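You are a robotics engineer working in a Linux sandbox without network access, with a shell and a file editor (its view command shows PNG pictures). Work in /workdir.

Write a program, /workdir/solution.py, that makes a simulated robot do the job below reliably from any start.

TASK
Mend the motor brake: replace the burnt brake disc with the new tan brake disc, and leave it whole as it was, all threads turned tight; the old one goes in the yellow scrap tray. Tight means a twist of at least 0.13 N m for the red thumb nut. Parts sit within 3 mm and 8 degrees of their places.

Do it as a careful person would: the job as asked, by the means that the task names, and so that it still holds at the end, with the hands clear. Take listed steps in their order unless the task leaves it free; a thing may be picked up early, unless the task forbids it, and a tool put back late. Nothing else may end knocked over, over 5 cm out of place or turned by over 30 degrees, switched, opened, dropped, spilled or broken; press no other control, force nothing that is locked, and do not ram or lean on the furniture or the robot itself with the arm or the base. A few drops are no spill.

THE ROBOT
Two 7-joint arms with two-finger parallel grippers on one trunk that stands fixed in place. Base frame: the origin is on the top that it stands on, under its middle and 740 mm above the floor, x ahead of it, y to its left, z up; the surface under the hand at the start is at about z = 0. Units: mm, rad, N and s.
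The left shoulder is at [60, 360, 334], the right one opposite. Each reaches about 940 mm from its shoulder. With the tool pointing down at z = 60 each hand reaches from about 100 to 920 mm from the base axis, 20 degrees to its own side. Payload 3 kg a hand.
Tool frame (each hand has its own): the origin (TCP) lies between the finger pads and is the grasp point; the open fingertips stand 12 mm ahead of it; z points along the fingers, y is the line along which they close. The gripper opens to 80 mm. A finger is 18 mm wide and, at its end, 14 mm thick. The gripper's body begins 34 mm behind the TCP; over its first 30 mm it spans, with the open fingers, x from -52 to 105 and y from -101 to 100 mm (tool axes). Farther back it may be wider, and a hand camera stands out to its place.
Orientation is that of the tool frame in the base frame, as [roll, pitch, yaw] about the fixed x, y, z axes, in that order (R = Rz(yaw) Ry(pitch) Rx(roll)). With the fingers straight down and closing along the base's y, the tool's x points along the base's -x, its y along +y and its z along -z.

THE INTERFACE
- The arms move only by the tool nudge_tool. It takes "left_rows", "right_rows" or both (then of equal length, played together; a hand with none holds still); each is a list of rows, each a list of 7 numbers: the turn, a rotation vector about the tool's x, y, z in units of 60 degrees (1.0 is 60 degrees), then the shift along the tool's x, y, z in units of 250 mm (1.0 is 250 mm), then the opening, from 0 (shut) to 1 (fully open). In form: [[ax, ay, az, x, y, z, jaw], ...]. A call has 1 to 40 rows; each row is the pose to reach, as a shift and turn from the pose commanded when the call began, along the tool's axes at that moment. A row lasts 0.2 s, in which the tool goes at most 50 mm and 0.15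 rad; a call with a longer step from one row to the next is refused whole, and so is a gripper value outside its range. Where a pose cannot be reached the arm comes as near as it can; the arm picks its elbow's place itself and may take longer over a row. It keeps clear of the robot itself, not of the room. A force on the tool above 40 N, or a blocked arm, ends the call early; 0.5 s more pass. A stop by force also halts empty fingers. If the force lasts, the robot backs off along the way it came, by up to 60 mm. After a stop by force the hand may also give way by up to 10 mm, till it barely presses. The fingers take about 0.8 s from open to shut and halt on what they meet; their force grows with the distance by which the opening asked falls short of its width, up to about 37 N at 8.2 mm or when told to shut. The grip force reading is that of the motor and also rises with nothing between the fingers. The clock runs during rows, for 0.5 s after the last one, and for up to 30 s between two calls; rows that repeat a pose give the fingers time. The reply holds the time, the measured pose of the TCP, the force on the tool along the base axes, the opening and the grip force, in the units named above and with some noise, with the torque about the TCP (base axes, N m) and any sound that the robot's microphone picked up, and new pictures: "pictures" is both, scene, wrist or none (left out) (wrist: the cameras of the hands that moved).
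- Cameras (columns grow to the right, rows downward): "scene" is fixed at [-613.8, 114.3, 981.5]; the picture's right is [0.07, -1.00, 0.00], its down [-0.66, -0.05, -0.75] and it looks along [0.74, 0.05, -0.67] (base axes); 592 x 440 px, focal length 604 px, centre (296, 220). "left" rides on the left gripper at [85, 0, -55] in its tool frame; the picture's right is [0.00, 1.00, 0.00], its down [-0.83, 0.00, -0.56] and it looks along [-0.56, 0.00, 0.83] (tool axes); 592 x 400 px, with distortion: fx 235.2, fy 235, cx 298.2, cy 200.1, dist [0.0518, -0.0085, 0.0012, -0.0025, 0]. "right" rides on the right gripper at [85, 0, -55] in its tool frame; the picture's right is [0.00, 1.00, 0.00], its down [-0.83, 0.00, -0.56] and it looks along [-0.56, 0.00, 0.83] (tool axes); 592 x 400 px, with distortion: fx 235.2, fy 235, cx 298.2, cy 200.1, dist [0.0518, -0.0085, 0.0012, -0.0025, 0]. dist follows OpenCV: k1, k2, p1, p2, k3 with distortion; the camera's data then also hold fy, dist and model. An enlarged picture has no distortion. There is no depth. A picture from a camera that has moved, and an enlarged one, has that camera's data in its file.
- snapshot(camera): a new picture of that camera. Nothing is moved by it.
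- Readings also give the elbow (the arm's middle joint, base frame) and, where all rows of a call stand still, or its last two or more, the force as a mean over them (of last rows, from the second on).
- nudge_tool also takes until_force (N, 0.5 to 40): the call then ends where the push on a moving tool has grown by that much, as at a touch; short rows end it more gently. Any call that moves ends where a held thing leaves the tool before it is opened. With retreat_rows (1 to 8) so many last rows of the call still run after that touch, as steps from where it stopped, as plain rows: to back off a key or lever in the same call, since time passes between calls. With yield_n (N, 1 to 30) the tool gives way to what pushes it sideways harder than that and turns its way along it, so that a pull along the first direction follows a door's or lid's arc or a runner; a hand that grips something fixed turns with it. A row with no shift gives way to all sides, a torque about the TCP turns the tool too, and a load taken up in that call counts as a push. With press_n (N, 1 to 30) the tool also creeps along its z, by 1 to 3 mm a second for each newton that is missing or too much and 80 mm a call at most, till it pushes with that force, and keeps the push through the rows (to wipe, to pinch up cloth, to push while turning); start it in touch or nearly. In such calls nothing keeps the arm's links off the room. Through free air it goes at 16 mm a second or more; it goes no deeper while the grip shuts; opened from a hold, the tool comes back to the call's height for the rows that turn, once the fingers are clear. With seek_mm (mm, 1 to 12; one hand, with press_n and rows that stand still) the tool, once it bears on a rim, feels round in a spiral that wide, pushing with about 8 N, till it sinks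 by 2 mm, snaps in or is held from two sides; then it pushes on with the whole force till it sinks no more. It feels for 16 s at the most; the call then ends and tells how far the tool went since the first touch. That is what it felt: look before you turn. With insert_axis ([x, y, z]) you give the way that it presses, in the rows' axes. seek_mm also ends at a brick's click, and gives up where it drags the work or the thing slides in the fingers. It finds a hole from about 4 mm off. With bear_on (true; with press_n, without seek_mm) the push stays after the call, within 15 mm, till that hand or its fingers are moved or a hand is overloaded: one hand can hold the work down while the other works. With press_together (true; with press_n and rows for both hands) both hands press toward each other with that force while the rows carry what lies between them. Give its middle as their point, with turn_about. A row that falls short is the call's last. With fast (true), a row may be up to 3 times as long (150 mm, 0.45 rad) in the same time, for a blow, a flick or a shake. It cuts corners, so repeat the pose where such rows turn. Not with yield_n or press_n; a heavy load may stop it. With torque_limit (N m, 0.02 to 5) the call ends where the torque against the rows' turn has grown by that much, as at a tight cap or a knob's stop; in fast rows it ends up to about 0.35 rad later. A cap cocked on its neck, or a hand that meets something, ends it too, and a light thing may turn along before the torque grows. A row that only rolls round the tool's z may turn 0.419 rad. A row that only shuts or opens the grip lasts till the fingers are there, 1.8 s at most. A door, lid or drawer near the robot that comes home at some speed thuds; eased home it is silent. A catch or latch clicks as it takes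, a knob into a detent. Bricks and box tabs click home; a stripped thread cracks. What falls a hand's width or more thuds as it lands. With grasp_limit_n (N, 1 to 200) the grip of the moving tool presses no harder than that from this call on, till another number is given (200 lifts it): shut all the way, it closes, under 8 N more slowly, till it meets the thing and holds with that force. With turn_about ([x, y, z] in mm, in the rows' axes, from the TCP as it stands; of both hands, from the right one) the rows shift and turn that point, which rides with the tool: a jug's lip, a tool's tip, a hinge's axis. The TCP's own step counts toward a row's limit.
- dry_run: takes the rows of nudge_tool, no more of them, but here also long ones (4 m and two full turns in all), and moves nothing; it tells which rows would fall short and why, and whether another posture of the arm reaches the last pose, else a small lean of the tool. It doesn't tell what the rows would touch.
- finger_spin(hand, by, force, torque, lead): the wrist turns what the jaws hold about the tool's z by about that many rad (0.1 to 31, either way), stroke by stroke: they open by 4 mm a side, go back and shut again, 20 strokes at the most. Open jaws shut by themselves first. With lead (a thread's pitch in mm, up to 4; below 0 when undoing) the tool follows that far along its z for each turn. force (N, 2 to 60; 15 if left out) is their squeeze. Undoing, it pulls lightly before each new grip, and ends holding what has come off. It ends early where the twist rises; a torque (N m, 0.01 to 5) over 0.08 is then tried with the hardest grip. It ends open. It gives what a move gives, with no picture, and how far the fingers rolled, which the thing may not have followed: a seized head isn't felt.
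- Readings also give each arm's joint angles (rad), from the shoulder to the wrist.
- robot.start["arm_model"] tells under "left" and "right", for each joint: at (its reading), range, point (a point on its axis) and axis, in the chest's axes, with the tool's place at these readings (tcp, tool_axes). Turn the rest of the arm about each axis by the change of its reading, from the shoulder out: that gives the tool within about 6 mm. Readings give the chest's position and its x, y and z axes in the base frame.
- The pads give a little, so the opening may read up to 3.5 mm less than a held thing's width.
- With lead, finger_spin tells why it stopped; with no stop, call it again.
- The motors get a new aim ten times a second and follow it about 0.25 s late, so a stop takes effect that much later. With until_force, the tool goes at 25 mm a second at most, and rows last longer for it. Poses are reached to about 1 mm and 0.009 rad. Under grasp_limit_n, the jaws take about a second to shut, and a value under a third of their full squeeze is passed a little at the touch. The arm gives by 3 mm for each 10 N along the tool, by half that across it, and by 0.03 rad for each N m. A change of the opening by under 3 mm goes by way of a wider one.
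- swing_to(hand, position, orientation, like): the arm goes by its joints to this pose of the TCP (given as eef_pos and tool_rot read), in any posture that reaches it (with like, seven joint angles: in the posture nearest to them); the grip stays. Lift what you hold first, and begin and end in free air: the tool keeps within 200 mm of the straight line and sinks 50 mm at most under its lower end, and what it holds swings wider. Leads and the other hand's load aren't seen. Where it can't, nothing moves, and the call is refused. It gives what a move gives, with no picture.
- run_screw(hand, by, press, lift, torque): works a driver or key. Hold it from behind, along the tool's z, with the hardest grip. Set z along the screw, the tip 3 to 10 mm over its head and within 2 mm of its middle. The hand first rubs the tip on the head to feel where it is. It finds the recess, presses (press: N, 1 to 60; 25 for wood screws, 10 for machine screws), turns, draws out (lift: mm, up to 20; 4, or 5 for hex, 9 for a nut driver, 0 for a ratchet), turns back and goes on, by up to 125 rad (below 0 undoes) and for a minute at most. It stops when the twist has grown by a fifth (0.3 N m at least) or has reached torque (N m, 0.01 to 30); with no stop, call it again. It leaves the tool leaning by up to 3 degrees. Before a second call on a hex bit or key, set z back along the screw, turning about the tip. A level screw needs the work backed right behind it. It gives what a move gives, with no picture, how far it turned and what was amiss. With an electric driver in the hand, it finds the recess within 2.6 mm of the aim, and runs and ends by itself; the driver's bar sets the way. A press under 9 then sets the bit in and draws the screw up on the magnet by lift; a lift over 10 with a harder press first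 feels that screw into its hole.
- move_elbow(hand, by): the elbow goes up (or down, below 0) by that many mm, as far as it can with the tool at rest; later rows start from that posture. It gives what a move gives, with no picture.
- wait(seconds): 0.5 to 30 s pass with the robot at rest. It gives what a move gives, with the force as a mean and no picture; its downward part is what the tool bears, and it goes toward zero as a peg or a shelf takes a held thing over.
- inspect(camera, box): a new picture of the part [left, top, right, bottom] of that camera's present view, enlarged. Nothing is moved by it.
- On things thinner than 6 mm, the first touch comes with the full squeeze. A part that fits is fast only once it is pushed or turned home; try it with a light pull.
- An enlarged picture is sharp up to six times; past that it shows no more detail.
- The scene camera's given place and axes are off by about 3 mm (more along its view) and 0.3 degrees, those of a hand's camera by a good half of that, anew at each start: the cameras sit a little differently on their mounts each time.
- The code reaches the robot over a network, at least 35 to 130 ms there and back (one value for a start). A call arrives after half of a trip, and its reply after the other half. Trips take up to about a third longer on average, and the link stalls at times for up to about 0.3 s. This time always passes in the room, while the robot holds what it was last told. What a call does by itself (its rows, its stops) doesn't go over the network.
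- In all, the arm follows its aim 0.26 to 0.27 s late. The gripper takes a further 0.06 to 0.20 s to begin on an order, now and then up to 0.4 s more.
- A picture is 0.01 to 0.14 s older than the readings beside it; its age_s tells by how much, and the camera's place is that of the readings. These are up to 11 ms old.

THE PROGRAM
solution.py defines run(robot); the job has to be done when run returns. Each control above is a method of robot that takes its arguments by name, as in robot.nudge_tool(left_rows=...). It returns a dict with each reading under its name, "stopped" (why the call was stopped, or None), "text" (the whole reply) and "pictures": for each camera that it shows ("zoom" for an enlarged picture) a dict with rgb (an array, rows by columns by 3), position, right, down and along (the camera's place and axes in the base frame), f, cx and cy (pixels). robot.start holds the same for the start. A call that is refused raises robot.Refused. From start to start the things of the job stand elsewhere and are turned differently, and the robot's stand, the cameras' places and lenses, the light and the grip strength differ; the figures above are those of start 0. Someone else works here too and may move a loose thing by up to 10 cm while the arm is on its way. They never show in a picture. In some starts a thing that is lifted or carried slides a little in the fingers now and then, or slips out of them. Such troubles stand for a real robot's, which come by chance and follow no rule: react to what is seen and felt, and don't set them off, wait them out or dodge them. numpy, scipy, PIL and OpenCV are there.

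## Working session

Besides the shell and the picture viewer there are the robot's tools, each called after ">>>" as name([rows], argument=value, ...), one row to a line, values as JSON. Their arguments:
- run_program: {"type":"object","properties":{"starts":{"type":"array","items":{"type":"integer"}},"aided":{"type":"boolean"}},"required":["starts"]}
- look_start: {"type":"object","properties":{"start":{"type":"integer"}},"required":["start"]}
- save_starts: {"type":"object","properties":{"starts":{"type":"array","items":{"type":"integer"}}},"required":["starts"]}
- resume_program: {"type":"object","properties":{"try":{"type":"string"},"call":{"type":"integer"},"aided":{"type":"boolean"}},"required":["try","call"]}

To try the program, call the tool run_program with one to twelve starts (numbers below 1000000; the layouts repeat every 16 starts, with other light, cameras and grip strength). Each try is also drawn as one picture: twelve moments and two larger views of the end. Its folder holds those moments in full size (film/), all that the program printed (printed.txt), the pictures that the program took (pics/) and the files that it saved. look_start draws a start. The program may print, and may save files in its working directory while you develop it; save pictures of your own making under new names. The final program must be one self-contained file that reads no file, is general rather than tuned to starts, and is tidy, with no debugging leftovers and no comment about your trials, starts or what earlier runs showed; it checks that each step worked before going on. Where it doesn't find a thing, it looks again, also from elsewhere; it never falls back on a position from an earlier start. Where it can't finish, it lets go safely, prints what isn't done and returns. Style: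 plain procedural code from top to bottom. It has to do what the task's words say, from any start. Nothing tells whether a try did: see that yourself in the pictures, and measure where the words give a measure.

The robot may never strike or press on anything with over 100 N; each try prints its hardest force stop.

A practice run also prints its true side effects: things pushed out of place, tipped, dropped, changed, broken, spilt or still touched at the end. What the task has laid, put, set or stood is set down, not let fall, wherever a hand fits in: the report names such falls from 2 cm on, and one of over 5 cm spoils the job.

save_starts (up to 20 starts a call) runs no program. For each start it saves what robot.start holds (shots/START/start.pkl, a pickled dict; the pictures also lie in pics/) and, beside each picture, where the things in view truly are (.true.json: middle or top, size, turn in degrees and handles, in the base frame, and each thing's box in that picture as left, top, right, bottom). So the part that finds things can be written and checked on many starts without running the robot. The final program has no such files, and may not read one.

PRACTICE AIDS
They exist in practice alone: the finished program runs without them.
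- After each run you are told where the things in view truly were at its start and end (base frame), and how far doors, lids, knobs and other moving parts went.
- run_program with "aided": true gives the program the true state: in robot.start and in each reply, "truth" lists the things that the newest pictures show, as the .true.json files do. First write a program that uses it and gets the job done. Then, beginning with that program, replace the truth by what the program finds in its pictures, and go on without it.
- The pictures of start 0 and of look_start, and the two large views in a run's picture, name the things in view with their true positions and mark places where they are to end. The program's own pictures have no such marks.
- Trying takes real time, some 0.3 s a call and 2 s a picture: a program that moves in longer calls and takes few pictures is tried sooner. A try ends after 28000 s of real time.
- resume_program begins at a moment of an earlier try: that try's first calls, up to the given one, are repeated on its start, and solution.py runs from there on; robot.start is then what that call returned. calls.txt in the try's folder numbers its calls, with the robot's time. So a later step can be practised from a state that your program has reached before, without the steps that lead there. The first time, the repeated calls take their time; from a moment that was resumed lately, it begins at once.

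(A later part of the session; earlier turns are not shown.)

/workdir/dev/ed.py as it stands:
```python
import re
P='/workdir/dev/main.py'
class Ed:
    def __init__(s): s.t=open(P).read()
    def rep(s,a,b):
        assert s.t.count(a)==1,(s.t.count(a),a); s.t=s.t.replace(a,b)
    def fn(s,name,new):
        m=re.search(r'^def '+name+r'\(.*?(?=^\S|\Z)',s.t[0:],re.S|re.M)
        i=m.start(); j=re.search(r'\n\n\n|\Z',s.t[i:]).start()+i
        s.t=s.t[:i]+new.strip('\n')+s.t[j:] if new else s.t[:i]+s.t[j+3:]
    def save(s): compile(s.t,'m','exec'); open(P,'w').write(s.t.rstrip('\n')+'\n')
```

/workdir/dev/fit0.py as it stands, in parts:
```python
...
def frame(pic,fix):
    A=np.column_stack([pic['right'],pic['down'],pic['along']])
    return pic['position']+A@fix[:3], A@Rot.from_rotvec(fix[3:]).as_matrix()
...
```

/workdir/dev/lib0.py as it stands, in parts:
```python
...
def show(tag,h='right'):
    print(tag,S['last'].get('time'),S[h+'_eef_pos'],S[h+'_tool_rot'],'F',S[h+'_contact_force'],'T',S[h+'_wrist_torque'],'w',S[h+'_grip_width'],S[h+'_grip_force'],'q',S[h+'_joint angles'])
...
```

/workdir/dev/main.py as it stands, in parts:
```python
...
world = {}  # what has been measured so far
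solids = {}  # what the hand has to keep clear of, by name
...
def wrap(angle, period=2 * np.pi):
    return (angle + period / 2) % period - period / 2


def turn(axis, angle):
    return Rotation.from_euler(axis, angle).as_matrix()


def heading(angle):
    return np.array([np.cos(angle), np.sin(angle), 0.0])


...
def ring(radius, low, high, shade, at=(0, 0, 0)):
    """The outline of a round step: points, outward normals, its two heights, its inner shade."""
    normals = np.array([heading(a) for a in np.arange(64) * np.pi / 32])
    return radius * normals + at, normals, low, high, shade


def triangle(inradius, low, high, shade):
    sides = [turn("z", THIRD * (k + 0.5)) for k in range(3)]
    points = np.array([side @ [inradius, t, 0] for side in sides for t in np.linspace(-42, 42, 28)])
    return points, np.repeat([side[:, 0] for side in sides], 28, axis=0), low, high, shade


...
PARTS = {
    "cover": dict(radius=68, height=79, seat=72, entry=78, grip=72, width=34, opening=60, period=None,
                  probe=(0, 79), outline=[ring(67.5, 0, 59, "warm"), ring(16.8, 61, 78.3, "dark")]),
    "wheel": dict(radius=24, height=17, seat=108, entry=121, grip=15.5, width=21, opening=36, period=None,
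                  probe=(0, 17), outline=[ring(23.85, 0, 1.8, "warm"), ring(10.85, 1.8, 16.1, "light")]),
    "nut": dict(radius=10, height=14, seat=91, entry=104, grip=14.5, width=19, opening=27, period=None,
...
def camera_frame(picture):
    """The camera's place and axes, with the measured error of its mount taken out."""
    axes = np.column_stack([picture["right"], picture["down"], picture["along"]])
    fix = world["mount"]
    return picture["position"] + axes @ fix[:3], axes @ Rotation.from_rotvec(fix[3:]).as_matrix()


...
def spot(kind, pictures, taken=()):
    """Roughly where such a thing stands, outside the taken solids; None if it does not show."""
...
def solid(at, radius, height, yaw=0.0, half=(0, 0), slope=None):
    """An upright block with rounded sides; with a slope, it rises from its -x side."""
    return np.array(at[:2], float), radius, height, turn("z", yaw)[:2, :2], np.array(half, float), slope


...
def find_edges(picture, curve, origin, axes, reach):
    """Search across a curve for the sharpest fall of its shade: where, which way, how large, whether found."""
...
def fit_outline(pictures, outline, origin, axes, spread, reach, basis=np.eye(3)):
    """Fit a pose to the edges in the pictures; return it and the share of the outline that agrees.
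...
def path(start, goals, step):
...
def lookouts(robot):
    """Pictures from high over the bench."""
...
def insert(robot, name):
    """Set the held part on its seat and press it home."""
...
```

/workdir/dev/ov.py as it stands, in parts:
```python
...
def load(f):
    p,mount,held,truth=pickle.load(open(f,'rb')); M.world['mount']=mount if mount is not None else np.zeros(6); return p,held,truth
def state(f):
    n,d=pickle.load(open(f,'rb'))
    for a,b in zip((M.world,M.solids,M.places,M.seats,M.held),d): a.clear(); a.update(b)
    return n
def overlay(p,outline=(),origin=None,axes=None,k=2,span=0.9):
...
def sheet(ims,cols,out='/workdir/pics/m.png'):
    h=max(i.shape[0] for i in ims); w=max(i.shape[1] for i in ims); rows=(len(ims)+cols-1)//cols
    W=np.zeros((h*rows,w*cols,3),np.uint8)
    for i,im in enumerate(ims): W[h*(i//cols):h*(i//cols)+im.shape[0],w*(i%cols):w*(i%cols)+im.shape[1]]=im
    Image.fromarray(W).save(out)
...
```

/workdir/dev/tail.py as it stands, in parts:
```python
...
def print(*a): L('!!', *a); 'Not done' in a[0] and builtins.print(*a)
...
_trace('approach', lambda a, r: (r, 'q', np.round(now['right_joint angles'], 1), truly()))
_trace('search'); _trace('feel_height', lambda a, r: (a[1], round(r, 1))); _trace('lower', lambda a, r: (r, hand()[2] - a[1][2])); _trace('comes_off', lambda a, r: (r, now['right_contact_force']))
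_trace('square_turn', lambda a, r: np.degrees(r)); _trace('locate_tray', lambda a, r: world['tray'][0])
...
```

```bash
cd /workdir; grep -E "nut [123] [0-9]|stopped|time:" runs/028_start2/log.txt | grep -v "  >" | cut -c1-420
```

```text
 436 942.8 > 34 {'torque_limit': 0.13} stopped in row 2 the torque grew by the amount asked; the co [327.3, 152.6, 106.3] F [0.4, 2.5, -0.3] T 0.07 [177.0] w 18.9
 436 943.8 nut 1 34 0.13 STOP hand 1 ([177.0], [98.0]) ([177.0], [98.0]) [-0.08, -0.02, 0.07] 37.4
 436 943.8 time: 943.8
 440 947.1 > 34 {'torque_limit': 0.13} stopped in row 2 the torque grew by the amount asked; the co [327.7, 152.5, 106.4] F [-0.8, 0.0, 0.3] T -0.01 [175.0] w 19.1
 440 948.2 nut 1 34 0.13 STOP hand 2 ([177.0], [98.0]) ([175.0], [98.0]) [0.14, -0.05, -0.01] 37.0
 440 948.2 time: 948.2
 444 951.7 > 34 {'torque_limit': 0.2} stopped in row 5 the torque grew by the amount asked; the co [327.8, 152.7, 106.3] F [-0.2, -0.7, 2.4] T 0.0 [165.0] w 19.2
 444 954.0 nut 1 34 0.2 STOP hand 10 ([175.0], [98.0]) ([165.0], [98.0]) [0.15, -0.05, 0.0] 36.4
 449 958.8 > 34 {'torque_limit': 0.2} stopped in row 3 the torque grew by the amount asked; the co [327.8, 152.6, 106.6] F [-0.5, 2.4, 0.5] T -0.06 [164.0] w 18.6
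 449 960.0 nut 1 34 0.2 STOP hand 4 ([165.0], [98.0]) ([164.0], [98.0]) [-0.15, -0.02, -0.06] 37.1
 453 963.0 > 34 {'torque_limit': 0.25} stopped in row 7 the torque grew by the amount asked; the co [327.3, 152.9, 105.6] F [0.5, -0.7, 2.4] T -0.07 [155.0] w 19.0
 453 966.2 nut 1 34 0.25 STOP hand 15 ([164.0], [98.0]) ([155.0], [98.0]) [0.01, 0.06, -0.07] 36.6
 458 970.8 > 34 {'torque_limit': 0.25} stopped in row 9 the torque grew by the amount asked; the co [327.5, 152.9, 105.8] F [0.7, 2.5, -0.1] T -0.03 [152.0] w 19.1
 458 974.7 nut 1 34 0.25 STOP hand 21 ([155.0], [98.0]) ([152.0], [98.0]) [0.06, -0.07, -0.03] 37.2
 463 991.0 nut 1 34 0.3 ran through hand 95 ([152.0], [98.0]) ([148.0], [98.0]) [-0.02, -0.05, 0.17] 37.2
 468 995.6 > 34 {'torque_limit': 0.3} stopped in row 11 the torque grew by the amount asked; the c [328.8, 152.5, 106.0] F [1.1, -0.1, 0.1] T -0.12 [147.0] w 19.0
 468 1000.3 nut 1 34 0.3 STOP hand 29 ([148.0], [98.0]) ([147.0], [98.0]) [-0.05, 0.02, -0.12] 36.8
 479 1010.8 > 12 {'torque_limit': 0.13} stopped in row 3 the torque grew by the amount asked; the co [306.5, 233.5, 105.8] F [1.1, 0.6, 0.7] T -0.09 [-124.0] w 19.3
 479 1012.1 nut 2 12 0.13 STOP hand 13 ([-110.0], [98.0]) ([-124.0], [98.0]) [-0.05, -0.01, -0.09] 37.5
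 479 1012.1 time: 1012.1
 484 1017.1 > 12 {'torque_limit': 0.2} stopped in row 3 the torque grew by the amount asked; the co [306.3, 233.6, 105.8] F [-0.5, -0.9, 0.2] T -0.12 [-142.0] w 18.8
 484 1018.7 nut 2 12 0.2 STOP hand 20 ([-124.0], [98.0]) ([-142.0], [98.0]) [0.04, -0.02, -0.12] 36.7
 489 1023.3 > 12 {'torque_limit': 0.2} stopped in row 3 the torque grew by the amount asked; the co [306.4, 234.3, 105.4] F [-0.1, -0.6, 0.9] T 0.0 [-143.0] w 18.8
 489 1024.4 nut 2 12 0.2 STOP hand 10 ([-141.0], [98.0]) ([-143.0], [98.0]) [-0.05, 0.03, 0.0] 36.8
 494 1029.0 > 12 {'torque_limit': 0.25} stopped in row 3 the torque grew by the amount asked; the co [306.6, 233.0, 105.4] F [0.7, 2.2, -0.3] T -0.15 [-152.0] w 18.7
 494 1030.6 nut 2 12 0.25 STOP hand 19 ([-143.0], [98.0]) ([-152.0], [98.0]) [-0.02, -0.15, -0.15] 37.8
 499 1040.7 nut 2 12 0.25 ran through hand 95 ([-151.0], [98.0]) ([-161.0], [98.0]) [0.01, -0.1, 0.18] 37.4
 504 1050.1 nut 2 12 0.3 ran through hand 95 ([-161.0], [98.0]) ([-163.0], [98.0]) [0.02, 0.02, 0.16] 36.7
 518 1068.1 > 22 {'torque_limit': 0.22} stopped in row 19 the torque grew by the amount asked; the c [245.1, 174.7, 105.9] F [1.2, -1.3, 1.9] T -0.06 [140.0] w 19.0
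 518 1074.7 nut 3 22 0.22 STOP hand 72 ([-162.0], [98.0]) ([140.0], [98.0]) [-0.24, 0.06, -0.06] 37.5
 523 1080.2 > 22 {'torque_limit': 0.22} stopped in row 3 the torque grew by the amount asked; the co [245.7, 173.8, 105.0] F [0.7, 0.0, 0.1] T -0.12 [135.0] w 18.9
 523 1081.3 nut 3 22 0.22 STOP hand 4 ([140.0], [98.0]) ([135.0], [98.0]) [0.05, 0.03, -0.12] 37.2
 527 1084.6 > 22 {'torque_limit': 0.22} stopped in row 5 the torque grew by the amount asked; the co [245.4, 173.8, 105.2] F [-0.4, 0.0, -0.6] T -0.1 [123.0] w 18.8
 527 1087.1 nut 3 22 0.22 STOP hand 17 ([135.0], [98.0]) ([123.0], [98.0]) [0.06, 0.07, -0.1] 36.7
 532 1098.4 nut 3 22 0.5 ran through hand 95 ([123.0], [98.0]) ([116.0], [98.0]) [0.06, -0.01, 0.16] 36.7
 537 1103.5 > 22 {'torque_limit': 0.22} stopped in row 3 the torque grew by the amount asked; the co [245.8, 174.1, 106.1] F [0.5, 0.0, 0.5] T -0.15 [116.0] w 18.7
 537 1104.6 nut 3 22 0.22 STOP hand 5 ([116.0], [98.0]) ([116.0], [98.0]) [0.06, 0.11, -0.15] 36.9
```

```bash
cd /workdir; grep -h -o "'heard': '[a-z ]*'" runs/027_start*/log.txt | sort | uniq -c; grep -A14 "time: 943.8" runs/028_start2/log.txt | cut -c1-300 | head -30; cat > /tmp/t.py <<'E'
import sys,glob; sys.path.insert(0,'dev')
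from ov import *
p,h,t=load('runs/027_start3/pic_0313.pkl'); print([x for x in t if 'tray' in x['name'] or 'scrap' in x['name']])
def box(a,b,low,high,shade):
    pts,ns=[],[]
    for k,(out,al) in enumerate([(a,b),(b,a)]*2):
        s=M.turn('z',k*np.pi/2)
        for t in np.linspace(12-al,al-12,16): pts.append(s@[out,t,0]); ns.append(s[:,0])
    return np.array(pts),np.array(ns),low,high,shade
ims=[]
for f in ['runs/027_start3/pic_0313.pkl','runs/027_start4/pic_0032.pkl']:
    p,h,t=load(f); x=[x for x in t if 'yellow' in x['name']][0]
    ims.append(overlay(p,[box(71,61,0,30,'warm')],np.array([*x['centre'][:2],0]),M.turn('z',np.radians(x['yaw'])),k=3,span=3))
sheet([ims[0][:700,700:1500],ims[1][:700,976:]],2)
E
python3 /tmp/t.py
```

```text
     17 'heard': 'pop'
      1 'heard': 'thud'
 436 943.8 time: 943.8
left_eef_pos: [22.0, 838.3, 620.0]
left_tool_rot: [-3.14, -0.001, -1.494]
left_contact_force: [-0.6, 0.8, -1.3]
left_wrist_torque: [0.03, 0.0, 0.0]
left_grip_width: 80.0
left_grip_force: 0.2
left_joint angles: [-1.583, -0.14, -0.059, 1.477, -0.007, 1.806, 0.003]
left_elbow: [56.1, 395.4, 659.4]
right_eef_pos: [327.3, 152.6, 106.3]
right_tool_rot: [3.141, -0.002, 0.035]
right_contact_force: [0.4, 2.5, -0.3]
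right_wrist_torque: [-0.08, -0.02, 0.07]
right_grip_width: 18.9
right_grip_force: 37.4
[{'name': 'brk scrap', 'top': [131.0, -74.0, 4.0], 'size': [134.0, 114.0], 'yaw': -135.0}, {'name': 'yellow scrap tray', 'centre': [131.0, -74.0, 15.0], 'size': [140.0, 120.0, 30.0], 'yaw': -135.0, 'tilt': 0, 'foot_top_z': [0.0, 30.0]}]
```

View /workdir/pics/m.png

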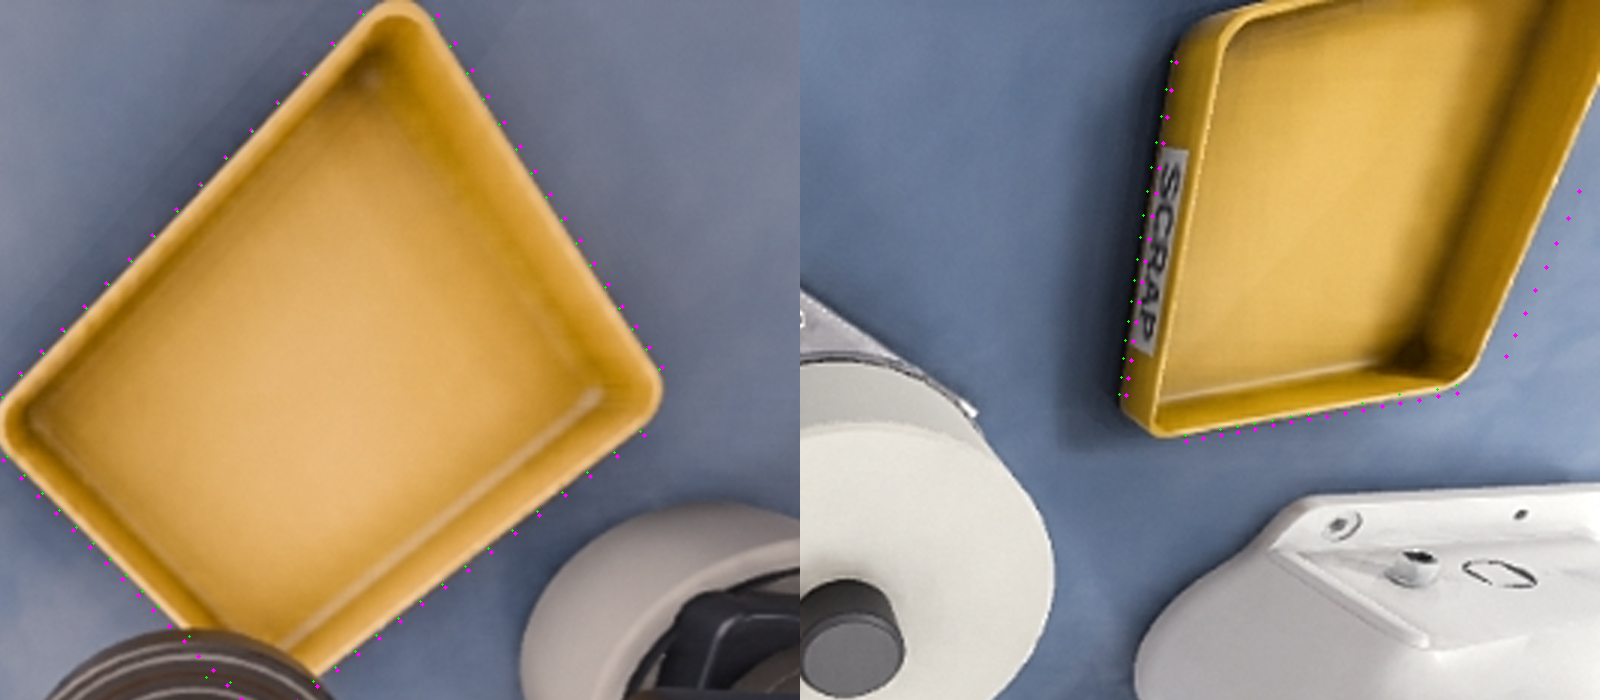

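```bash
cd /workdir; cp dev/main.py dev/main_v2.py; cat > /tmp/e.py <<'E'
import sys; sys.path.insert(0,'dev')
from ed import Ed
e=Ed()
e.fn('triangle','''
def prism(sides, low, high, shade):
    """The outline of evenly turned flat sides, each given by its distance from the axis and half its length."""
    frames = [turn("z", np.pi + 2 * np.pi * k / len(sides)) for k in range(len(sides))]
    points = [frame @ [out, t, 0] for frame, (out, half) in zip(frames, sides) for t in np.linspace(-half, half, 28)]
    return np.array(points), np.repeat([frame[:, 0] for frame in frames], 28, axis=0), low, high, shade
''')
e.rep('triangle(33.5, 0, 4.6, "warm")','prism([(33.5, 42)] * 3, 0, 4.6, "warm")')
e.rep('''PARTS["burnt"] = dict(PARTS["disc"], outline=[ring(27.95, 0, 7.6, "dark")])
''','''PARTS["burnt"] = dict(PARTS["disc"], outline=[ring(27.95, 0, 7.6, "dark")])
TRAY = [prism([(70, 48), (60, 58)] * 2, 0, 30, "warm")]
''')
e.fn('locate_tray','''
def fit_tray(pictures):
    """The tray's middle and axes, or None if it does not show."""
    at = spot("tray", pictures)
    if at is None:
        return None
    fits = [fit_outline(pictures, TRAY, np.array([*at, 0]), turn("z", yaw), [15, 15, 0, 0, 0, 0.3], 24)
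            for yaw in np.arange(8) * np.pi / 8]
    middle, axes, share = max(fits, key=lambda fit: fit[2])
    return (middle, axes) if share > 0.4 else None


def locate_tray(robot, pictures):
    fit = fit_tray(pictures) or fit_tray(lookouts(robot))
    if fit is None:
        raise RuntimeError("the tray is nowhere to be seen")
    middle, yaw = fit[0], np.arctan2(fit[1][1, 0], fit[1][0, 0])
    world["tray"] = solid(middle, 8, 31, yaw, (63, 53))
    for k, (out, along) in enumerate([(68, 58), (58, 68)] * 2):
        side = yaw + k * np.pi / 2
        solids[f"tray wall {k}"] = solid(middle + out * heading(side), 3, 31, side, (0, along))
''')
e.save()
E
python3 /tmp/e.py; cat > /tmp/t.py <<'E'
import sys,glob,time; sys.path.insert(0,'dev')
from ov import *
from multiprocessing import Pool
def one(d):
    out=[]
    try: state(d+'/state_2.pkl')
    except: return out
    fs=sorted(glob.glob(d+'/pic_*.pkl')); P=[load(f) for f in fs]
    tr=[x for p,h,t in P for x in t if 'yellow' in x['name']]
    if not tr: return out
    fo=M.fit_outline; sh=[]
    def g(*a,**k):
        r=fo(*a,**k); sh.append(r[2]); return r
    M.fit_outline=g
    def test(tag,pics,x):
        sh.clear(); t0=time.time(); r=M.fit_tray(pics)
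        out.append(f"{d[5:]} {tag} "+('None' if r is None else f"{(r[0][:2]-x['centre'][:2]).round(1)} {M.wrap(np.degrees(np.arctan2(r[1][1,0],r[1][0,0]))-x['yaw'],180):.0f}")+f" {np.sort(sh)[::-1].round(2)} {time.time()-t0:.1f}s")
    M.world['mount']=np.zeros(6); test('look',[p for p,h,t in P[1:5]],tr[0])
    n=0
    for f in fs:
        p,h,t=load(f)
        if h.get('name')=='burnt disc' and 'dist' in p and n<6: n+=1; test(f[-8:-4],[p],([x for x in t if 'yellow' in x['name']] or tr)[0])
    M.fit_outline=fo
    return out
with Pool(4) as p:
    for o in p.map(one,sorted(glob.glob('runs/02[67]_start*'))): print('\n'.join(o))
E
OMP_NUM_THREADS=1 python3 /tmp/t.py; nproc
```

```text
026_start0 look [2.2 1.4] 1 [0.53 0.52 0.52 0.39 0.17 0.15 0.1  0.1 ] 3.3s
026_start1 look [ 2.2 -2.2] 0 [0.65 0.64 0.64 0.34 0.19 0.17 0.1  0.09] 3.1s
026_start10 look [-3.1 -0.9] -0 [0.52 0.52 0.51 0.39 0.36 0.18 0.08 0.08] 3.4s
026_start11 look [-3. -2.] -1 [0.59 0.58 0.58 0.58 0.17 0.16 0.16 0.15] 4.0s
026_start12 look [3.8 1.8] -0 [0.57 0.53 0.53 0.44 0.19 0.17 0.12 0.09] 3.3s
026_start13 look [ 2.7 -1.5] 5 [0.65 0.6  0.58 0.57 0.39 0.16 0.15 0.15] 2.7s
026_start2 look [5.2 0.5] -1 [0.58 0.57 0.5  0.35 0.18 0.16 0.1  0.1 ] 3.6s
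026_start3 look [-0.4  2. ] 0 [0.73 0.73 0.73 0.42 0.17 0.16 0.11 0.09] 3.2s
026_start4 look [ 4.8 -2.3] -4 [0.46 0.43 0.42 0.41 0.4  0.19 0.18 0.11] 2.7s
026_start5 look [2.5 0.9] 0 [0.66 0.66 0.65 0.65 0.35 0.16 0.15 0.1 ] 2.3s
026_start6 look [5.7 1.5] -1 [0.56 0.56 0.55 0.51 0.36 0.17 0.16 0.15] 2.9s
026_start7 look [ 0.2 -2.9] -1 [0.68 0.68 0.65 0.33 0.19 0.13 0.11 0.08] 2.6s
027_start10 look [-3.7 -1.8] -0 [0.69 0.58 0.56 0.38 0.34 0.17 0.11 0.08] 3.0s
027_start10 0223 [ 0.9 -1.2] 0 [0.63 0.63 0.63 0.36 0.14 0.14 0.11 0.08] 0.9s
027_start11 look [-2.6 -2.3] 1 [0.61 0.59 0.59 0.58 0.18 0.15 0.15 0.12] 2.9s
027_start11 0257 [-0.8 -0.9] -0 [0.71 0.71 0.71 0.52 0.15 0.12 0.11 0.11] 1.1s
027_start12 look [3.8 1.8] -0 [0.57 0.53 0.53 0.44 0.19 0.17 0.12 0.09] 2.7s
027_start12 0229 [-2.4  0.9] 0 [0.52 0.52 0.52 0.37 0.18 0.16 0.11 0.1 ] 1.0s
027_start14 look [1.3 1.4] 0 [0.66 0.65 0.65 0.42 0.17 0.16 0.1  0.08] 2.9s
027_start14 0226 [-2.2  2.6] 0 [0.54 0.54 0.54 0.36 0.11 0.1  0.08 0.06] 1.2s
027_start15 look [0.6 1.1] 1 [0.68 0.68 0.67 0.46 0.17 0.15 0.09 0.08] 2.4s
027_start15 0225 [-2.7  2.2] -0 [0.54 0.54 0.54 0.41 0.41 0.12 0.11 0.06] 1.0s
027_start2 look [5.2 1. ] -0 [0.53 0.53 0.47 0.35 0.18 0.15 0.13 0.09] 2.2s
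027_start2 0229 [4.1 2.6] -0 [0.71 0.71 0.7  0.55 0.5  0.15 0.11 0.1 ] 0.6s
027_start3 look [-0.8  2.4] 1 [0.75 0.74 0.73 0.44 0.18 0.16 0.14 0.1 ] 1.9s
027_start3 0239 [-3.3  1.7] 0 [0.57 0.56 0.55 0.52 0.13 0.11 0.09 0.08] 0.9s
027_start3 0243 [-2.5  0.1] 0 [0.55 0.55 0.55 0.51 0.51 0.48 0.15 0.1 ] 0.8s
027_start3 0246 [-0.8 -0.7] 0 [0.73 0.73 0.72 0.47 0.47 0.46 0.12 0.1 ] 0.7s
027_start3 0249 [-1.1 -0.4] 0 [0.62 0.61 0.6  0.46 0.45 0.15 0.11 0.11] 0.6s
027_start3 0252 [-0.6 -0.7] 0 [0.78 0.77 0.76 0.48 0.43 0.19 0.16 0.08] 0.5s
027_start3 0257 [-0.6 -0.3] 0 [0.76 0.75 0.74 0.49 0.46 0.16 0.13 0.12] 0.6s
027_start4 look [ 7.1 -3.9] -1 [0.44 0.43 0.43 0.42 0.39 0.18 0.16 0.09] 1.2s
027_start8 look [-0.3  2.6] -1 [0.69 0.68 0.67 0.5  0.17 0.17 0.09 0.08] 2.5s
027_start8 0225 [2.6 4. ] -0 [0.71 0.71 0.71 0.52 0.49 0.15 0.1  0.09] 0.4s
2
```

```bash
cd /workdir; sed -n '/===== 12 refit/,/===== 13/p' runs/027_start8/log.txt | grep -v " dry " | cut -c1-220 | head -50
```

```text
 250 493.2 ===== 12 refit the pressure plate real 673 wall 248
 251 493.2 > 1 {} [291.8, 188.3, 124.3] F [-1.0, -0.4, 0.2] T 0.01 [] w 56.5
 253 494.2 > 10 {} [468.8, 241.4, 101.9] F [-0.2, -0.8, 1.7] T -0.02 [] w 56.5
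 254 497.1 > 1 {} [466.8, 242.5, 78.5] F [0.0, -0.5, -0.2] T 0.0 [] w 56.5
 254 497.9 approach (([467.62, 242.66, 18. , 1.32, 0. ]), 'q', ([ 0.7, 0.9, 0.3, 1.4, -0.3, 0.9, -0.2]), '')
 255 497.9 true [('plate', [480.0, 238.0, 9.0], -111.0, 0)]
 255 497.9 fit_outline (([467.54, 243.28, 0. ]), ([ 0. , 0. , -21.67]), (0.6))
 256 497.9 search [452.38 229.54 0.  0. ]
 258 497.9 > 4 {} [452.8, 229.3, 75.9] F [-0.3, 0.1, -0.1] T -0.01 [] w 56.5
 258 499.9 approach (([452.38, 229.54, 18. , 1.07, 0. ]), 'q', ([ 0.8, 0.8, 0.3, 1.5, -0.3, 0.8, 0.1]), '')
 259 499.9 fit_outline (([455.01, 230.49, 0. ]), ([ 0. , 0. , -5.34]), (0.06))
 260 499.9 search [480.65 229.12 0.  0. ]
 262 499.9 > 8 {} [480.5, 230.4, 79.0] F [-0.4, 0.2, -0.2] T -0.04 [] w 56.5
 262 502.6 approach (([480.65, 229.12, 18. , 1.73, 0. ]), 'q', ([ 0.7, 0.9, 0.4, 1.4, -0.4, 0.9, -0.6]), '')
 263 502.6 true [('plate', [480.0, 238.0, 9.0], -111.0, 0)]
 263 502.6 fit_outline (([480.59, 226.46, 0. ]), ([ 0. , 0. , -21.23]), (0.3))
 264 502.6 search [474.86 257.86 0.  0. ]
 266 502.6 > 5 {} [474.4, 257.5, 77.8] F [0.3, -0.4, 0.3] T 0.0 [] w 56.5
 266 504.8 approach (([474.86, 257.86, 18. , 1.41, 0. ]), 'q', ([ 0.7, 1. , 0.3, 1.3, -0.3, 0.9, -0.3]), '')
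 267 504.8 true [('plate', [480.0, 238.0, 9.0], -111.0, 0)]
 267 504.8 fit_outline (([472.88, 256.77, 0. ]), ([ 0. , 0. , -21.77]), (0.35))
 270 504.8 > 10 {} [400.3, 80.8, 250.2] F [0.1, 0.0, -0.4] T 0.02 [] w 56.5
 271 507.7 > 10 {} [327.3, -90.5, 429.4] F [0.6, -0.4, -0.3] T -0.01 [] w 56.5
 271 510.4 approach (([327.24, -91.95, 426.61, 0.8 , 0.6 ]), 'q', ([ 0.5, -0.2, 0.3, 2. , 0. , 1.9, -0. ]), '')
 274 510.4 > 10 {} [412.2, 105.4, 405.8] F [-0.9, 0.4, -1.2] T 0.02 [] w 56.5
 274 513.1 approach (([409.9 , 105.19, 406.61, 0.7 , 0.6 ]), 'q', ([ 0.7, 0.6, 0.3, 1. , -0. , 2.1, 0.3]), '')
 277 513.1 > 7 {} [263.9, 116.5, 428.7] F [0.2, 0.3, 0.4] T 0.02 [] w 56.5
 277 515.3 approach (([264.17, 116.44, 426.61, 1.2 , 0.6 ]), 'q', ([ 0.8, 0.3, 0.5, 1.4, -0.1, 2.1, 0.1]), '')
 280 515.3 > 6 {} [193.5, 174.0, 405.6] F [0.2, 0.3, -0.2] T 0.01 [] w 56.5
 280 517.2 approach (([193.56, 173.15, 406.61, 1.35, 0.6 ]), 'q', ([ 0.9, 0.5, 0.6, 1.3, -0.2, 2.1, 0.1]), '')
 281 517.2 search [464.05 208.7 0.  0. ]
 283 517.2 > 10 {} [354.8, 194.9, 209.5] F [-0.2, -0.9, -0.6] T -0.02 [] w 56.5
 284 520.4 > 7 {} [463.7, 207.8, 76.7] F [-0.1, -0.4, 0.3] T -0.01 [] w 56.5
 284 522.4 approach (([464.05, 208.7 , 18. , 2.34, 0. ]), 'q', ([ 0.5, 0.9, 0.5, 1.6, -0.5, 0.8, -1.1]), '')
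 285 522.4 fit_outline (([464.9 , 204.49, 0. ]), ([ 0. , 0. , 35.03]), (0.1))
 288 522.4 > 10 {} [394.2, 48.9, 263.1] F [0.2, -0.2, 0.3] T 0.01 [] w 56.5
 289 525.4 > 9 {} [327.8, -89.9, 427.2] F [0.9, 0.7, -0.4] T 0.03 [] w 56.5
 289 527.8 approach (([327.24, -91.95, 426.61, 0.8 , 0.6 ]), 'q', ([ 0.4, -0.2, 0.4, 2. , 0. , 1.9, -0.1]), '')
 292 527.8 > 10 {} [410.0, 104.4, 403.8] F [-0.4, -0.4, 0.6] T 0.0 [] w 56.5
 292 530.5 approach (([409.9 , 105.19, 406.61, 0.7 , 0.6 ]), 'q', ([ 0.6, 0.6, 0.5, 1.1, -0.1, 2.1, 0.3]), '')
 295 530.5 > 7 {} [264.9, 117.0, 428.5] F [-0.2, 0.1, 0.8] T -0.01 [] w 56.5
 295 532.7 approach (([264.17, 116.44, 426.61, 1.2 , 0.6 ]), 'q', ([ 0.7, 0.4, 0.6, 1.4, -0.1, 2.1, 0.1]), '')
 298 532.7 > 6 {} [192.6, 174.8, 407.0] F [1.0, 0.2, 0.8] T 0.02 [] w 56.5
 298 534.7 approach (([193.56, 173.15, 406.61, 1.35, 0.6 ]), 'q', ([ 0.9, 0.5, 0.7, 1.3, -0.2, 2.1, 0.2]), '')
 299 534.7 search [439.55 252.27 0.  0. ]
 301 534.7 > 10 {} [351.0, 223.9, 196.5] F [0.2, 0.4, 0.4] T 0.02 [] w 56.5
 302 537.8 > 6 {} [439.1, 251.6, 78.3] F [0.7, 0.8, -0.4] T 0.01 [] w 56.5
 302 539.6 approach (([439.55, 252.27, 18. , 1.19, 0. ]), 'q', ([ 0.7, 0.9, 0.5, 1.4, -0.5, 0.9, 0.1]), '')
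 303 539.6 fit_outline (([441.9 , 247.38, 0. ]), ([ 0. , 0. , 63.05]), (0.07))
 306 539.6 > 10 {} [380.2, 71.9, 262.5] F [0.7, 0.4, 0.4] T 0.02 [] w 56.5
```

```bash
cd /workdir; for s in 2 8 10 11 12 14; do grep -h -E "feel_height|feel_in" runs/027_start$s/log.txt | sed -E 's/^ *[0-9]+ [0-9.]+ //; s/feel_height//; s/feel_in/in/' | tr '\n' ' ' | sed -E 's/ +/ /g' | cut -c1-500; echo; done; grep -h "fit_outline" runs/027_start*/log.txt | sed -E 's/.*\(([0-9.]+)\)\)$/\1/' | sort -n | awk '{printf "%s ", $1}' | cut -c1-400
```

```text
in [ 0.35 -1.08 0.1 0.01 -0.01] ('disc', (0.2)) in [ 0.79 0.62 -0.5 -0.01 0. ] ('plate', (0.3)) in [ 0.21 1.66 -0.5 0.01 0. ] ('nut 1', (0.3)) in [ 0.35 0.09 0. -0. -0. ] ('nut 2', (0.4)) in [ 0.58 0.69 -0.2 0. 0. ] ('nut 3', (0.2)) 

in [ 0.53 -1.71 -0. -0. -0. ] ('disc', (0.1)) in [ 0.64 -0.71 -0. -0. -0. ] ('plate', (0.2)) in [ 0.52 0.05 3.3 -0. -0. ] ('nut 1', (0.4)) in [ 0.6 0.13 -0.19 -0. -0. ] ('nut 2', (0.3)) in [ 0.03 -0.47 -0.2 -0. 0. ] ('nut 3', (0.1)) 

in [-0.76 -0.57 -0.2 0.01 -0.01] ('disc', (0.3)) in [-0.43 -0.07 -0.1 0. 0. ] ('plate', (0.3)) in [-0.88 0.03 -0.3 0. -0. ] ('nut 1', (0.8)) in [-0.46 0.07 -0.2 -0. -0. ] ('nut 2', (0.4)) in [-0.68 -0.4 -0.1 -0. 0. ] ('nut 3', (0.5)) 

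in [-0.34 -1.17 0. -0. -0.01] ('disc', (0.2)) in [ 0.75 -0.31 0.2 0. 0.01] ('plate', (0.4)) in [ 1.04 0.61 -0.09 -0. 0. ] ('nut 1', (0.2)) in [ 0.54 1.05 -0.31 0. -0. ] ('nut 2', (0.3)) in [ 0.06 -0.01 -0.1 -0. -0.01] ('nut 3', (0.9)) 

in [-0.54 -1.06 -0.1 -0.01 -0.01] ('disc', (0.1)) in [-0.31 1.84 0. 0.01 0.01] ('plate', (0.4)) in [-0.01 0.21 -0.09 -0. -0. ] ('nut 1', (0.3)) in [ 0.55 1.39 -0.11 0. -0. ] ('nut 2', (0.4)) in [-0.56 1.42 0. 0. -0. ] ('nut 3', (0.4)) 

in [ 0.3 -0.66 -0.09 0. -0. ] ('disc', (0.4)) in [0.59 1.83 0. 0.01 0. ] ('plate', (0.2)) in [-0.03 -1.04 -0.6 -0. 0. ] ('nut 1', (0.3)) in [ 0.75 -0.26 -0.1 0. -0. ] ('nut 2', (0.4)) in [-0.09 -1.21 -0.4 0. -0. ] ('nut 3', (0.3)) 

0.0 0.03 0.06 0.07 0.1 0.3 0.35 0.46 0.48 0.48 0.48 0.54 0.6 0.64 0.67 0.67 0.67 0.67 0.67 0.79 0.8 0.8 0.8 0.82 0.83 0.83 0.84 0.87 0.87 0.88 0.88 0.88 0.89 0.89 0.89 0.89 0.89 0.9 0.91 0.91 0.91 0.91 0.91 0.91 0.93 0.94 0.95 0.95 0.96 0.97 0.97 0.97 0.97 0.97 0.97 0.98 0.98 0.98 0.98 0.98 0.98 0.98 0.98 0.98 0.98 1.0 1.0 1.0 1.0 1.0 
```

```bash
cd /workdir; grep -B2 -E "fit_outline.*\(0\.(4[5-9]|[567][0-9]*|8|8[0-3])\)\)$" runs/02[67]_start*/log.txt | grep -E "true|fit_outline" | sed -E 's/runs.//; s/.log.txt.//' | cut -c1-150 | grep -A1 true | grep -v '^--' | paste - - | sed -E 's/ +/ /g; s/fit_outline//' | cut -c1-200 | head -30; cat > /tmp/t.py <<'E'
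import sys,glob; sys.path.insert(0,'dev')
from ov import *
p,h,t=load('runs/027_start8/pic_0255.pkl')
sheet([overlay(p,M.PARTS['plate']['outline'],np.array([467.54,243.28,0]),M.turn('z',np.radians(-21.67)),k=2,span=2)],1)
E
python3 /tmp/t.py
```

```text
026_start0 243 492.6 true [('disc', [360.0, 115.0, 10.0], -164.0, 0)]	026_start0 243 492.6  (([360.34, 115.62, 0. ]), ([0., 0., 0.]), (0.75))
026_start0 274 540.8 true [('plate', [352.0, 357.0, 9.0], -112.0, 0)]	026_start0 274 540.8  (([340.72, 362.1 , 0. ]), ([ 0. , 0. , -22.43]), (0.67))
026_start1 54 65.2 true [('plate', [231.0, 108.0, 94.0], -135.0, 0), ('wheel', [223.0, 117.0, 117.0], -135.0, 0)]	026_start1 54 65.2  (([221.75, 116. , 0. ]), ([ 0. , 0. , -44.78]), (0.82))
026_start1 277 500.4 true [('disc', [112.0, 230.0, 10.0], -65.0, 0)]	026_start1 277 500.4  (([111.63, 228.79, 0. ]), ([0., 0., 0.]), (0.78))
026_start1 310 548.9 true [('plate', [418.0, -165.0, 9.0], 139.0, 0)]	026_start1 310 548.9  (([ 424.78, -155.35, 0. ]), ([ -0. , -0. , -130.95]), (0.67))
026_start10 51 63.1 true [('plate', [231.0, 108.0, 94.0], -135.0, 0), ('wheel', [223.0, 117.0, 117.0], -135.0, 0)]	026_start10 51 63.1  (([223.23, 117.23, 0. ]), ([ 0. , 0. , -45.1]), (0.81))
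026_start12 53 62.4 true [('plate', [231.0, 108.0, 94.0], -135.0, 0), ('wheel', [223.0, 117.0, 117.0], -135.0, 0)]	026_start12 53 62.4  (([222.98, 115.48, 0. ]), ([ 0. , 0. , -44.99]), (0.82))
026_start12 285 561.8 true [('plate', [556.0, -117.0, 9.0], -89.0, 0)]	026_start12 285 561.8  (([ 543.29, -117.01, 0. ]), ([0. , 0. , 0.8]), (0.67))
026_start13 54 66.4 true [('plate', [302.0, 179.0, 94.0], -135.0, 0), ('wheel', [293.0, 187.0, 117.0], -135.0, 0)]	026_start13 54 66.4  (([292.8 , 188.01, 0. ]), ([ 0. , 0. , -44.91]), (0.82))
026_start13 319 545.7 true [('plate', [363.0, 337.0, 9.0], 179.0, 0)]	026_start13 319 545.7  (([362.7, 349.1, 0. ]), ([ -0. , -0. , -90.85]), (0.67))
026_start2 56 71.6 true [('plate', [302.0, 179.0, 94.0], -135.0, 0), ('wheel', [293.0, 187.0, 117.0], -135.0, 0)]	026_start2 56 71.6  (([293.59, 186.17, 0. ]), ([ 0. , 0. , -45.09]), (0.82))
026_start3 51 66.6 true [('plate', [231.0, 108.0, 94.0], -135.0, 0), ('wheel', [223.0, 117.0, 117.0], -135.0, 0)]	026_start3 51 66.6  (([222.11, 116.93, 0. ]), ([ 0. , 0. , -45.18]), (0.8))
026_start4 55 65.5 true [('plate', [302.0, 179.0, 94.0], -135.0, 0), ('wheel', [293.0, 187.0, 117.0], -135.0, 0)]	026_start4 55 65.5  (([293.22, 186.5 , 0. ]), ([ 0. , 0. , -44.91]), (0.81))
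026_start4 278 514.7 true [('plate', [445.0, -67.0, 9.0], -135.0, 0)]	026_start4 278 514.7  (([436.83, -58.75, 0. ]), ([ 0. , 0. , -44.87]), (0.67))
026_start5 256 527.3 true [('plate', [459.0, -178.0, 9.0], -90.0, 0)]	026_start5 256 527.3  (([ 447.37, -177.9 , 0. ]), ([0. , 0. , 0.05]), (0.67))
026_start6 54 64.4 true [('plate', [302.0, 179.0, 94.0], -135.0, 0), ('wheel', [293.0, 187.0, 117.0], -135.0, 0)]	026_start6 54 64.4  (([293. , 188.05, 0. ]), ([ 0. , 0. , -44.54]), (0.78))
026_start6 278 536.7 true [('plate', [530.0, 231.0, 9.0], -135.0, 0)]	026_start6 278 536.7  (([521.01, 240.32, 0. ]), ([ 0. , 0. , -44.32]), (0.67))
026_start7 50 65.6 true [('plate', [302.0, 179.0, 94.0], -135.0, 0), ('wheel', [293.0, 187.0, 117.0], -135.0, 0)]	026_start7 50 65.6  (([294.32, 187.34, 0. ]), ([ 0. , 0. , -45.16]), (0.82))
026_start7 262 534.6 true [('plate', [348.0, 354.0, 9.0], -135.0, 0)]	026_start7 262 534.6  (([339.63, 363.11, 0. ]), ([ 0. , 0. , -45.02]), (0.67))
027_start10 259 486.6 true [('plate', [315.0, 275.0, 9.0], -167.0, 0)]	027_start10 259 486.6  (([312.6 , 287.35, 0. ]), ([ 0. , 0. , -77.34]), (0.67))
027_start11 70 77.6 true [('plate', [231.0, 108.0, 94.0], -135.0, 0), ('wheel', [223.0, 117.0, 117.0], -135.0, 0)]	027_start11 70 77.6  (([221.48, 116.65, 0. ]), ([ 0. , 0. , -45.39]), (0.82))
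027_start11 300 542.2 true [('plate', [299.0, 277.0, 9.0], -161.0, 0)]	027_start11 300 542.2  (([294.64, 287.95, 0. ]), ([ 0. , 0. , -71.54]), (0.67))
027_start12 52 61.2 true [('plate', [231.0, 108.0, 94.0], -135.0, 0), ('wheel', [223.0, 117.0, 117.0], -135.0, 0)]	027_start12 52 61.2  (([223.04, 115.5 , 0. ]), ([ 0. , 0. , -44.84]), (0.8))
027_start12 269 518.3 true [('plate', [384.0, 261.0, 9.0], -138.0, 0)]	027_start12 269 518.3  (([375.38, 269.74, 0. ]), ([ 0. , 0. , -47.75]), (0.64))
027_start14 48 56.2 true [('plate', [231.0, 108.0, 94.0], -135.0, 0), ('wheel', [223.0, 117.0, 117.0], -135.0, 0)]	027_start14 48 56.2  (([222.78, 117.78, 0. ]), ([ 0. , 0. , -45.13]), (0.79))
027_start14 262 503.4 true [('plate', [383.0, -219.0, 9.0], -141.0, 0)]	027_start14 262 503.4  (([ 376.67, -207.56, 0. ]), ([ 0. , 0. , -50.99]), (0.67))
027_start15 48 56.6 true [('plate', [231.0, 108.0, 94.0], -135.0, 0), ('wheel', [223.0, 117.0, 117.0], -135.0, 0)]	027_start15 48 56.6  (([222.34, 117.31, 0. ]), ([ 0. , 0. , -45.16]), (0.8))
027_start15 255 465.3 true [('disc', [167.0, 199.0, 10.0], -157.0, 0)]	027_start15 255 465.3  (([166.78, 198.93, 0. ]), ([0., 0., 0.]), (0.46))
027_start15 316 509.8 true [('disc', [167.0, 199.0, 10.0], -157.0, 0)]	027_start15 316 509.8  (([166.33, 198.7 , 0. ]), ([0., 0., 0.]), (0.54))
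027_start15 390 553.8 true [('disc', [167.0, 199.0, 10.0], -157.0, 0)]	027_start15 390 553.8  (([166.74, 198.91, 0. ]), ([0., 0., 0.]), (0.48))
```

View /workdir/pics/m.png

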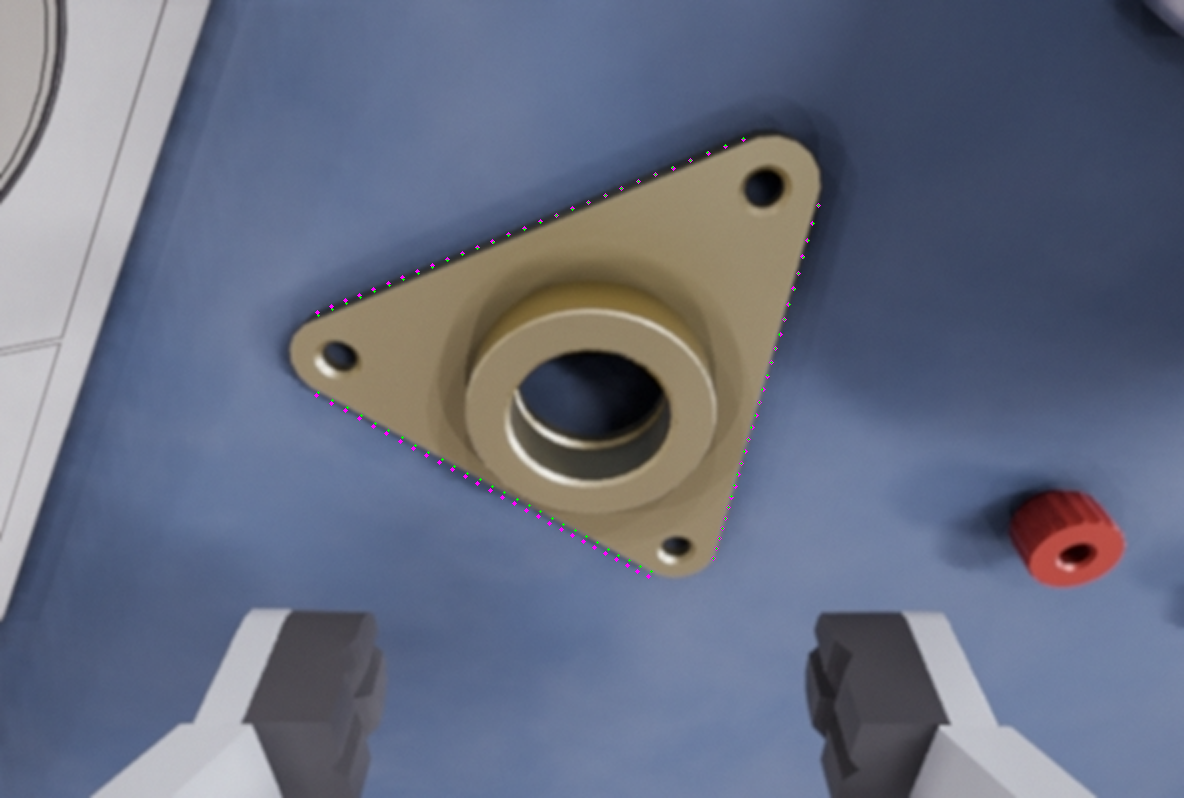

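```bash
cd /workdir; cat > /tmp/t.py <<'E'
import sys,glob,re; sys.path.insert(0,'dev')
from ov import *
from scipy.optimize import least_squares
D=[]
for f in sorted(glob.glob('runs/02[67]_start*/log.txt')):
    L=open(f).read().split('\n')
    for i,l in enumerate(L):
        if "true [('plate'" in l and 'wheel' not in l and '9.0]' in l and 'fit_outline' in L[i+1]:
            v=[float(x) for x in re.findall(r'-?\d+\.?\d*',L[i+1].split('fit_outline')[1])]
            if v[-1]>=0.6: D.append((f[:-7]+f'pic_{int(l.split()[0]):04d}.pkl',v))
print(len(D))
rows=[]
for f,v in D:
    p,h,t=load(f); o=np.array(v[:3]); A=M.turn('z',np.radians(v[5])); c=M.prism([(33.2,40)]*3,4.6,4.6,'warm')
    px,ac,sh,fo=M.find_edges(p,c,o,A,3.0); eye,ax=M.camera_frame(p)
    out=[]
    for k in range(3):
        s=slice(28*k,28*k+28); n=A@c[1][28*k]; d=[]
        for q in px[s][fo[s]]:
            r=ax@[(q[0]-p['cx'])/p['f'],(q[1]-p['cy'])/p['f'],1]; P=eye+r*(4.6-eye[2])/r[2]; d.append((P-o)@n)
        slope=((eye-o)@n-33.2)/(eye[2]-4.6); out.append((np.median(d),slope,np.std(d)))
    out=np.array(out); rows.append((out[:,0].mean(),np.maximum(out[:,1],0).mean(),np.minimum(out[:,1],0).mean()))
    print(f[5:],out[:,0],out[:,1],out[:,2], np.array(rows[-1]))
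r=np.array(rows); print(np.linalg.lstsq(np.c_[np.ones(len(r)),r[:,1],r[:,2]],r[:,0],rcond=None)[0], r[:,0].mean(), r[:,0].std())
E
python3 /tmp/t.py
```

```text
16
026_start0/pic_0274.pkl [32.36 34.97 33.51] [-0.81  0.34 -0.3 ] [0.05 0.12 0.06] [33.61  0.11 -0.37]
026_start1/pic_0310.pkl [32.7  33.48 34.68] [-0.88 -0.17  0.27] [0.05 0.05 0.04] [33.62  0.09 -0.35]
026_start12/pic_0285.pkl [33.48 35.2  31.59] [-0.43  0.39 -0.74] [0.05 0.04 0.08] [33.42  0.13 -0.39]
026_start13/pic_0319.pkl [33.49 35.23 32.57] [-0.54  0.4  -0.64] [0.05 0.06 0.12] [33.77  0.13 -0.39]
026_start4/pic_0278.pkl [33.46 34.8  32.14] [-0.23  0.3  -0.83] [0.04 0.04 0.05] [33.47  0.1  -0.35]
026_start5/pic_0256.pkl [33.46 35.12 32.36] [-0.32  0.37 -0.82] [0.06 0.05 0.11] [33.65  0.12 -0.38]
026_start6/pic_0278.pkl [32.81 35.15 33.44] [-0.63  0.38 -0.52] [0.09 0.06 0.07] [33.8   0.13 -0.38]
026_start7/pic_0262.pkl [32.55 34.3  33.49] [-0.89  0.19 -0.07] [0.06 0.04 0.05] [33.45  0.06 -0.32]
027_start10/pic_0259.pkl [32.37 34.18 33.46] [-0.93  0.15 -0.03] [0.13 0.09 0.07] [33.33  0.05 -0.32]
027_start11/pic_0300.pkl [33.49 35.11 32.23] [-0.41  0.37 -0.73] [0.06 0.06 0.15] [33.61  0.12 -0.38]
027_start12/pic_0269.pkl [31.86 35.16 33.48] [-0.81  0.38 -0.37] [0.11 0.08 0.05] [33.5   0.13 -0.39]
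027_start14/pic_0262.pkl [33.46 35.2  32.49] [-0.5   0.39 -0.68] [0.06 0.06 0.07] [33.72  0.13 -0.39]
027_start2/pic_0262.pkl [33.46 33.98 33.7 ] [-0.95  0.12  0.05] [0.19 0.28 0.04] [33.71  0.06 -0.32]
027_start8/pic_0255.pkl [33.46 34.85 32.17] [-0.33  0.35 -0.81] [0.1  0.23 0.27] [33.5   0.12 -0.38]
027_start8/pic_0330.pkl [33.37 34.94 31.96] [-0.27  0.34 -0.86] [0.17 0.11 0.15] [33.43  0.11 -0.38]
027_start8/pic_0333.pkl [33.42 34.79 32.13] [-0.27  0.31 -0.82] [0.12 0.15 0.2 ] [33.45  0.1  -0.37]
[35.85 10.71  9.34] 33.563845473241194 0.13501396001041396
```

```bash
cd /workdir; cat >> /tmp/t.py <<'E'
print('--- against truth')
R=[]
for f,v in D:
    p,h,t=load(f); x=[x for x in t if 'plate' in x['name']][0]; A=M.turn('z',np.radians(v[5])); c=M.prism([(33.2,40)]*3,4.6,4.6,'warm')
    off=min((M.heading(np.radians(v[5])+k*M.THIRD) for k in range(3)),key=lambda u:np.linalg.norm(np.array(x['centre'][:2])-12.25*u[:2]-v[:2]))
    o=np.array([*(np.array(x['centre'][:2])-12.25*off[:2]),0])
    px,ac,sh,fo=M.find_edges(p,c,o,A,3.0); eye,ax=M.camera_frame(p)
    for k in range(3):
        s=slice(28*k,28*k+28); n=A@c[1][28*k]; d=[]
        for q in px[s][fo[s]]:
            r=ax@[(q[0]-p['cx'])/p['f'],(q[1]-p['cy'])/p['f'],1]; P=eye+r*(4.6-eye[2])/r[2]; d.append((P-o)@n)
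        R.append((((eye-o)@n-33.2)/(eye[2]-4.6),np.median(d)))
R=np.array(sorted(R)); 
for lo,hi in((-1,-.7),(-.7,-.4),(-.4,0),(0,.3),(.3,.5)):
    m=(R[:,0]>lo)&(R[:,0]<=hi); print(lo,hi,m.sum(),R[m].mean(0),R[m,1].std().round(2))
print(x)
E
python3 /tmp/t.py | sed -n '/---/,$p'
```

```text
--- against truth
-1 -0.7 13 [-0.84 32.09] 0.5
-0.7 -0.4 8 [-0.54 33.45] 0.6
-0.4 0 10 [-0.23 33.88] 0.75
0 0.3 5 [ 0.16 34.31] 0.67
0.3 0.5 12 [ 0.36 34.62] 0.81
{'name': 'pressure plate', 'centre': [480.0, 238.0, 9.0], 'size': [103.0, 91.0, 17.0], 'yaw': -111.0, 'tilt': 0, 'foot_top_z': [0.0, 17.0]}
```

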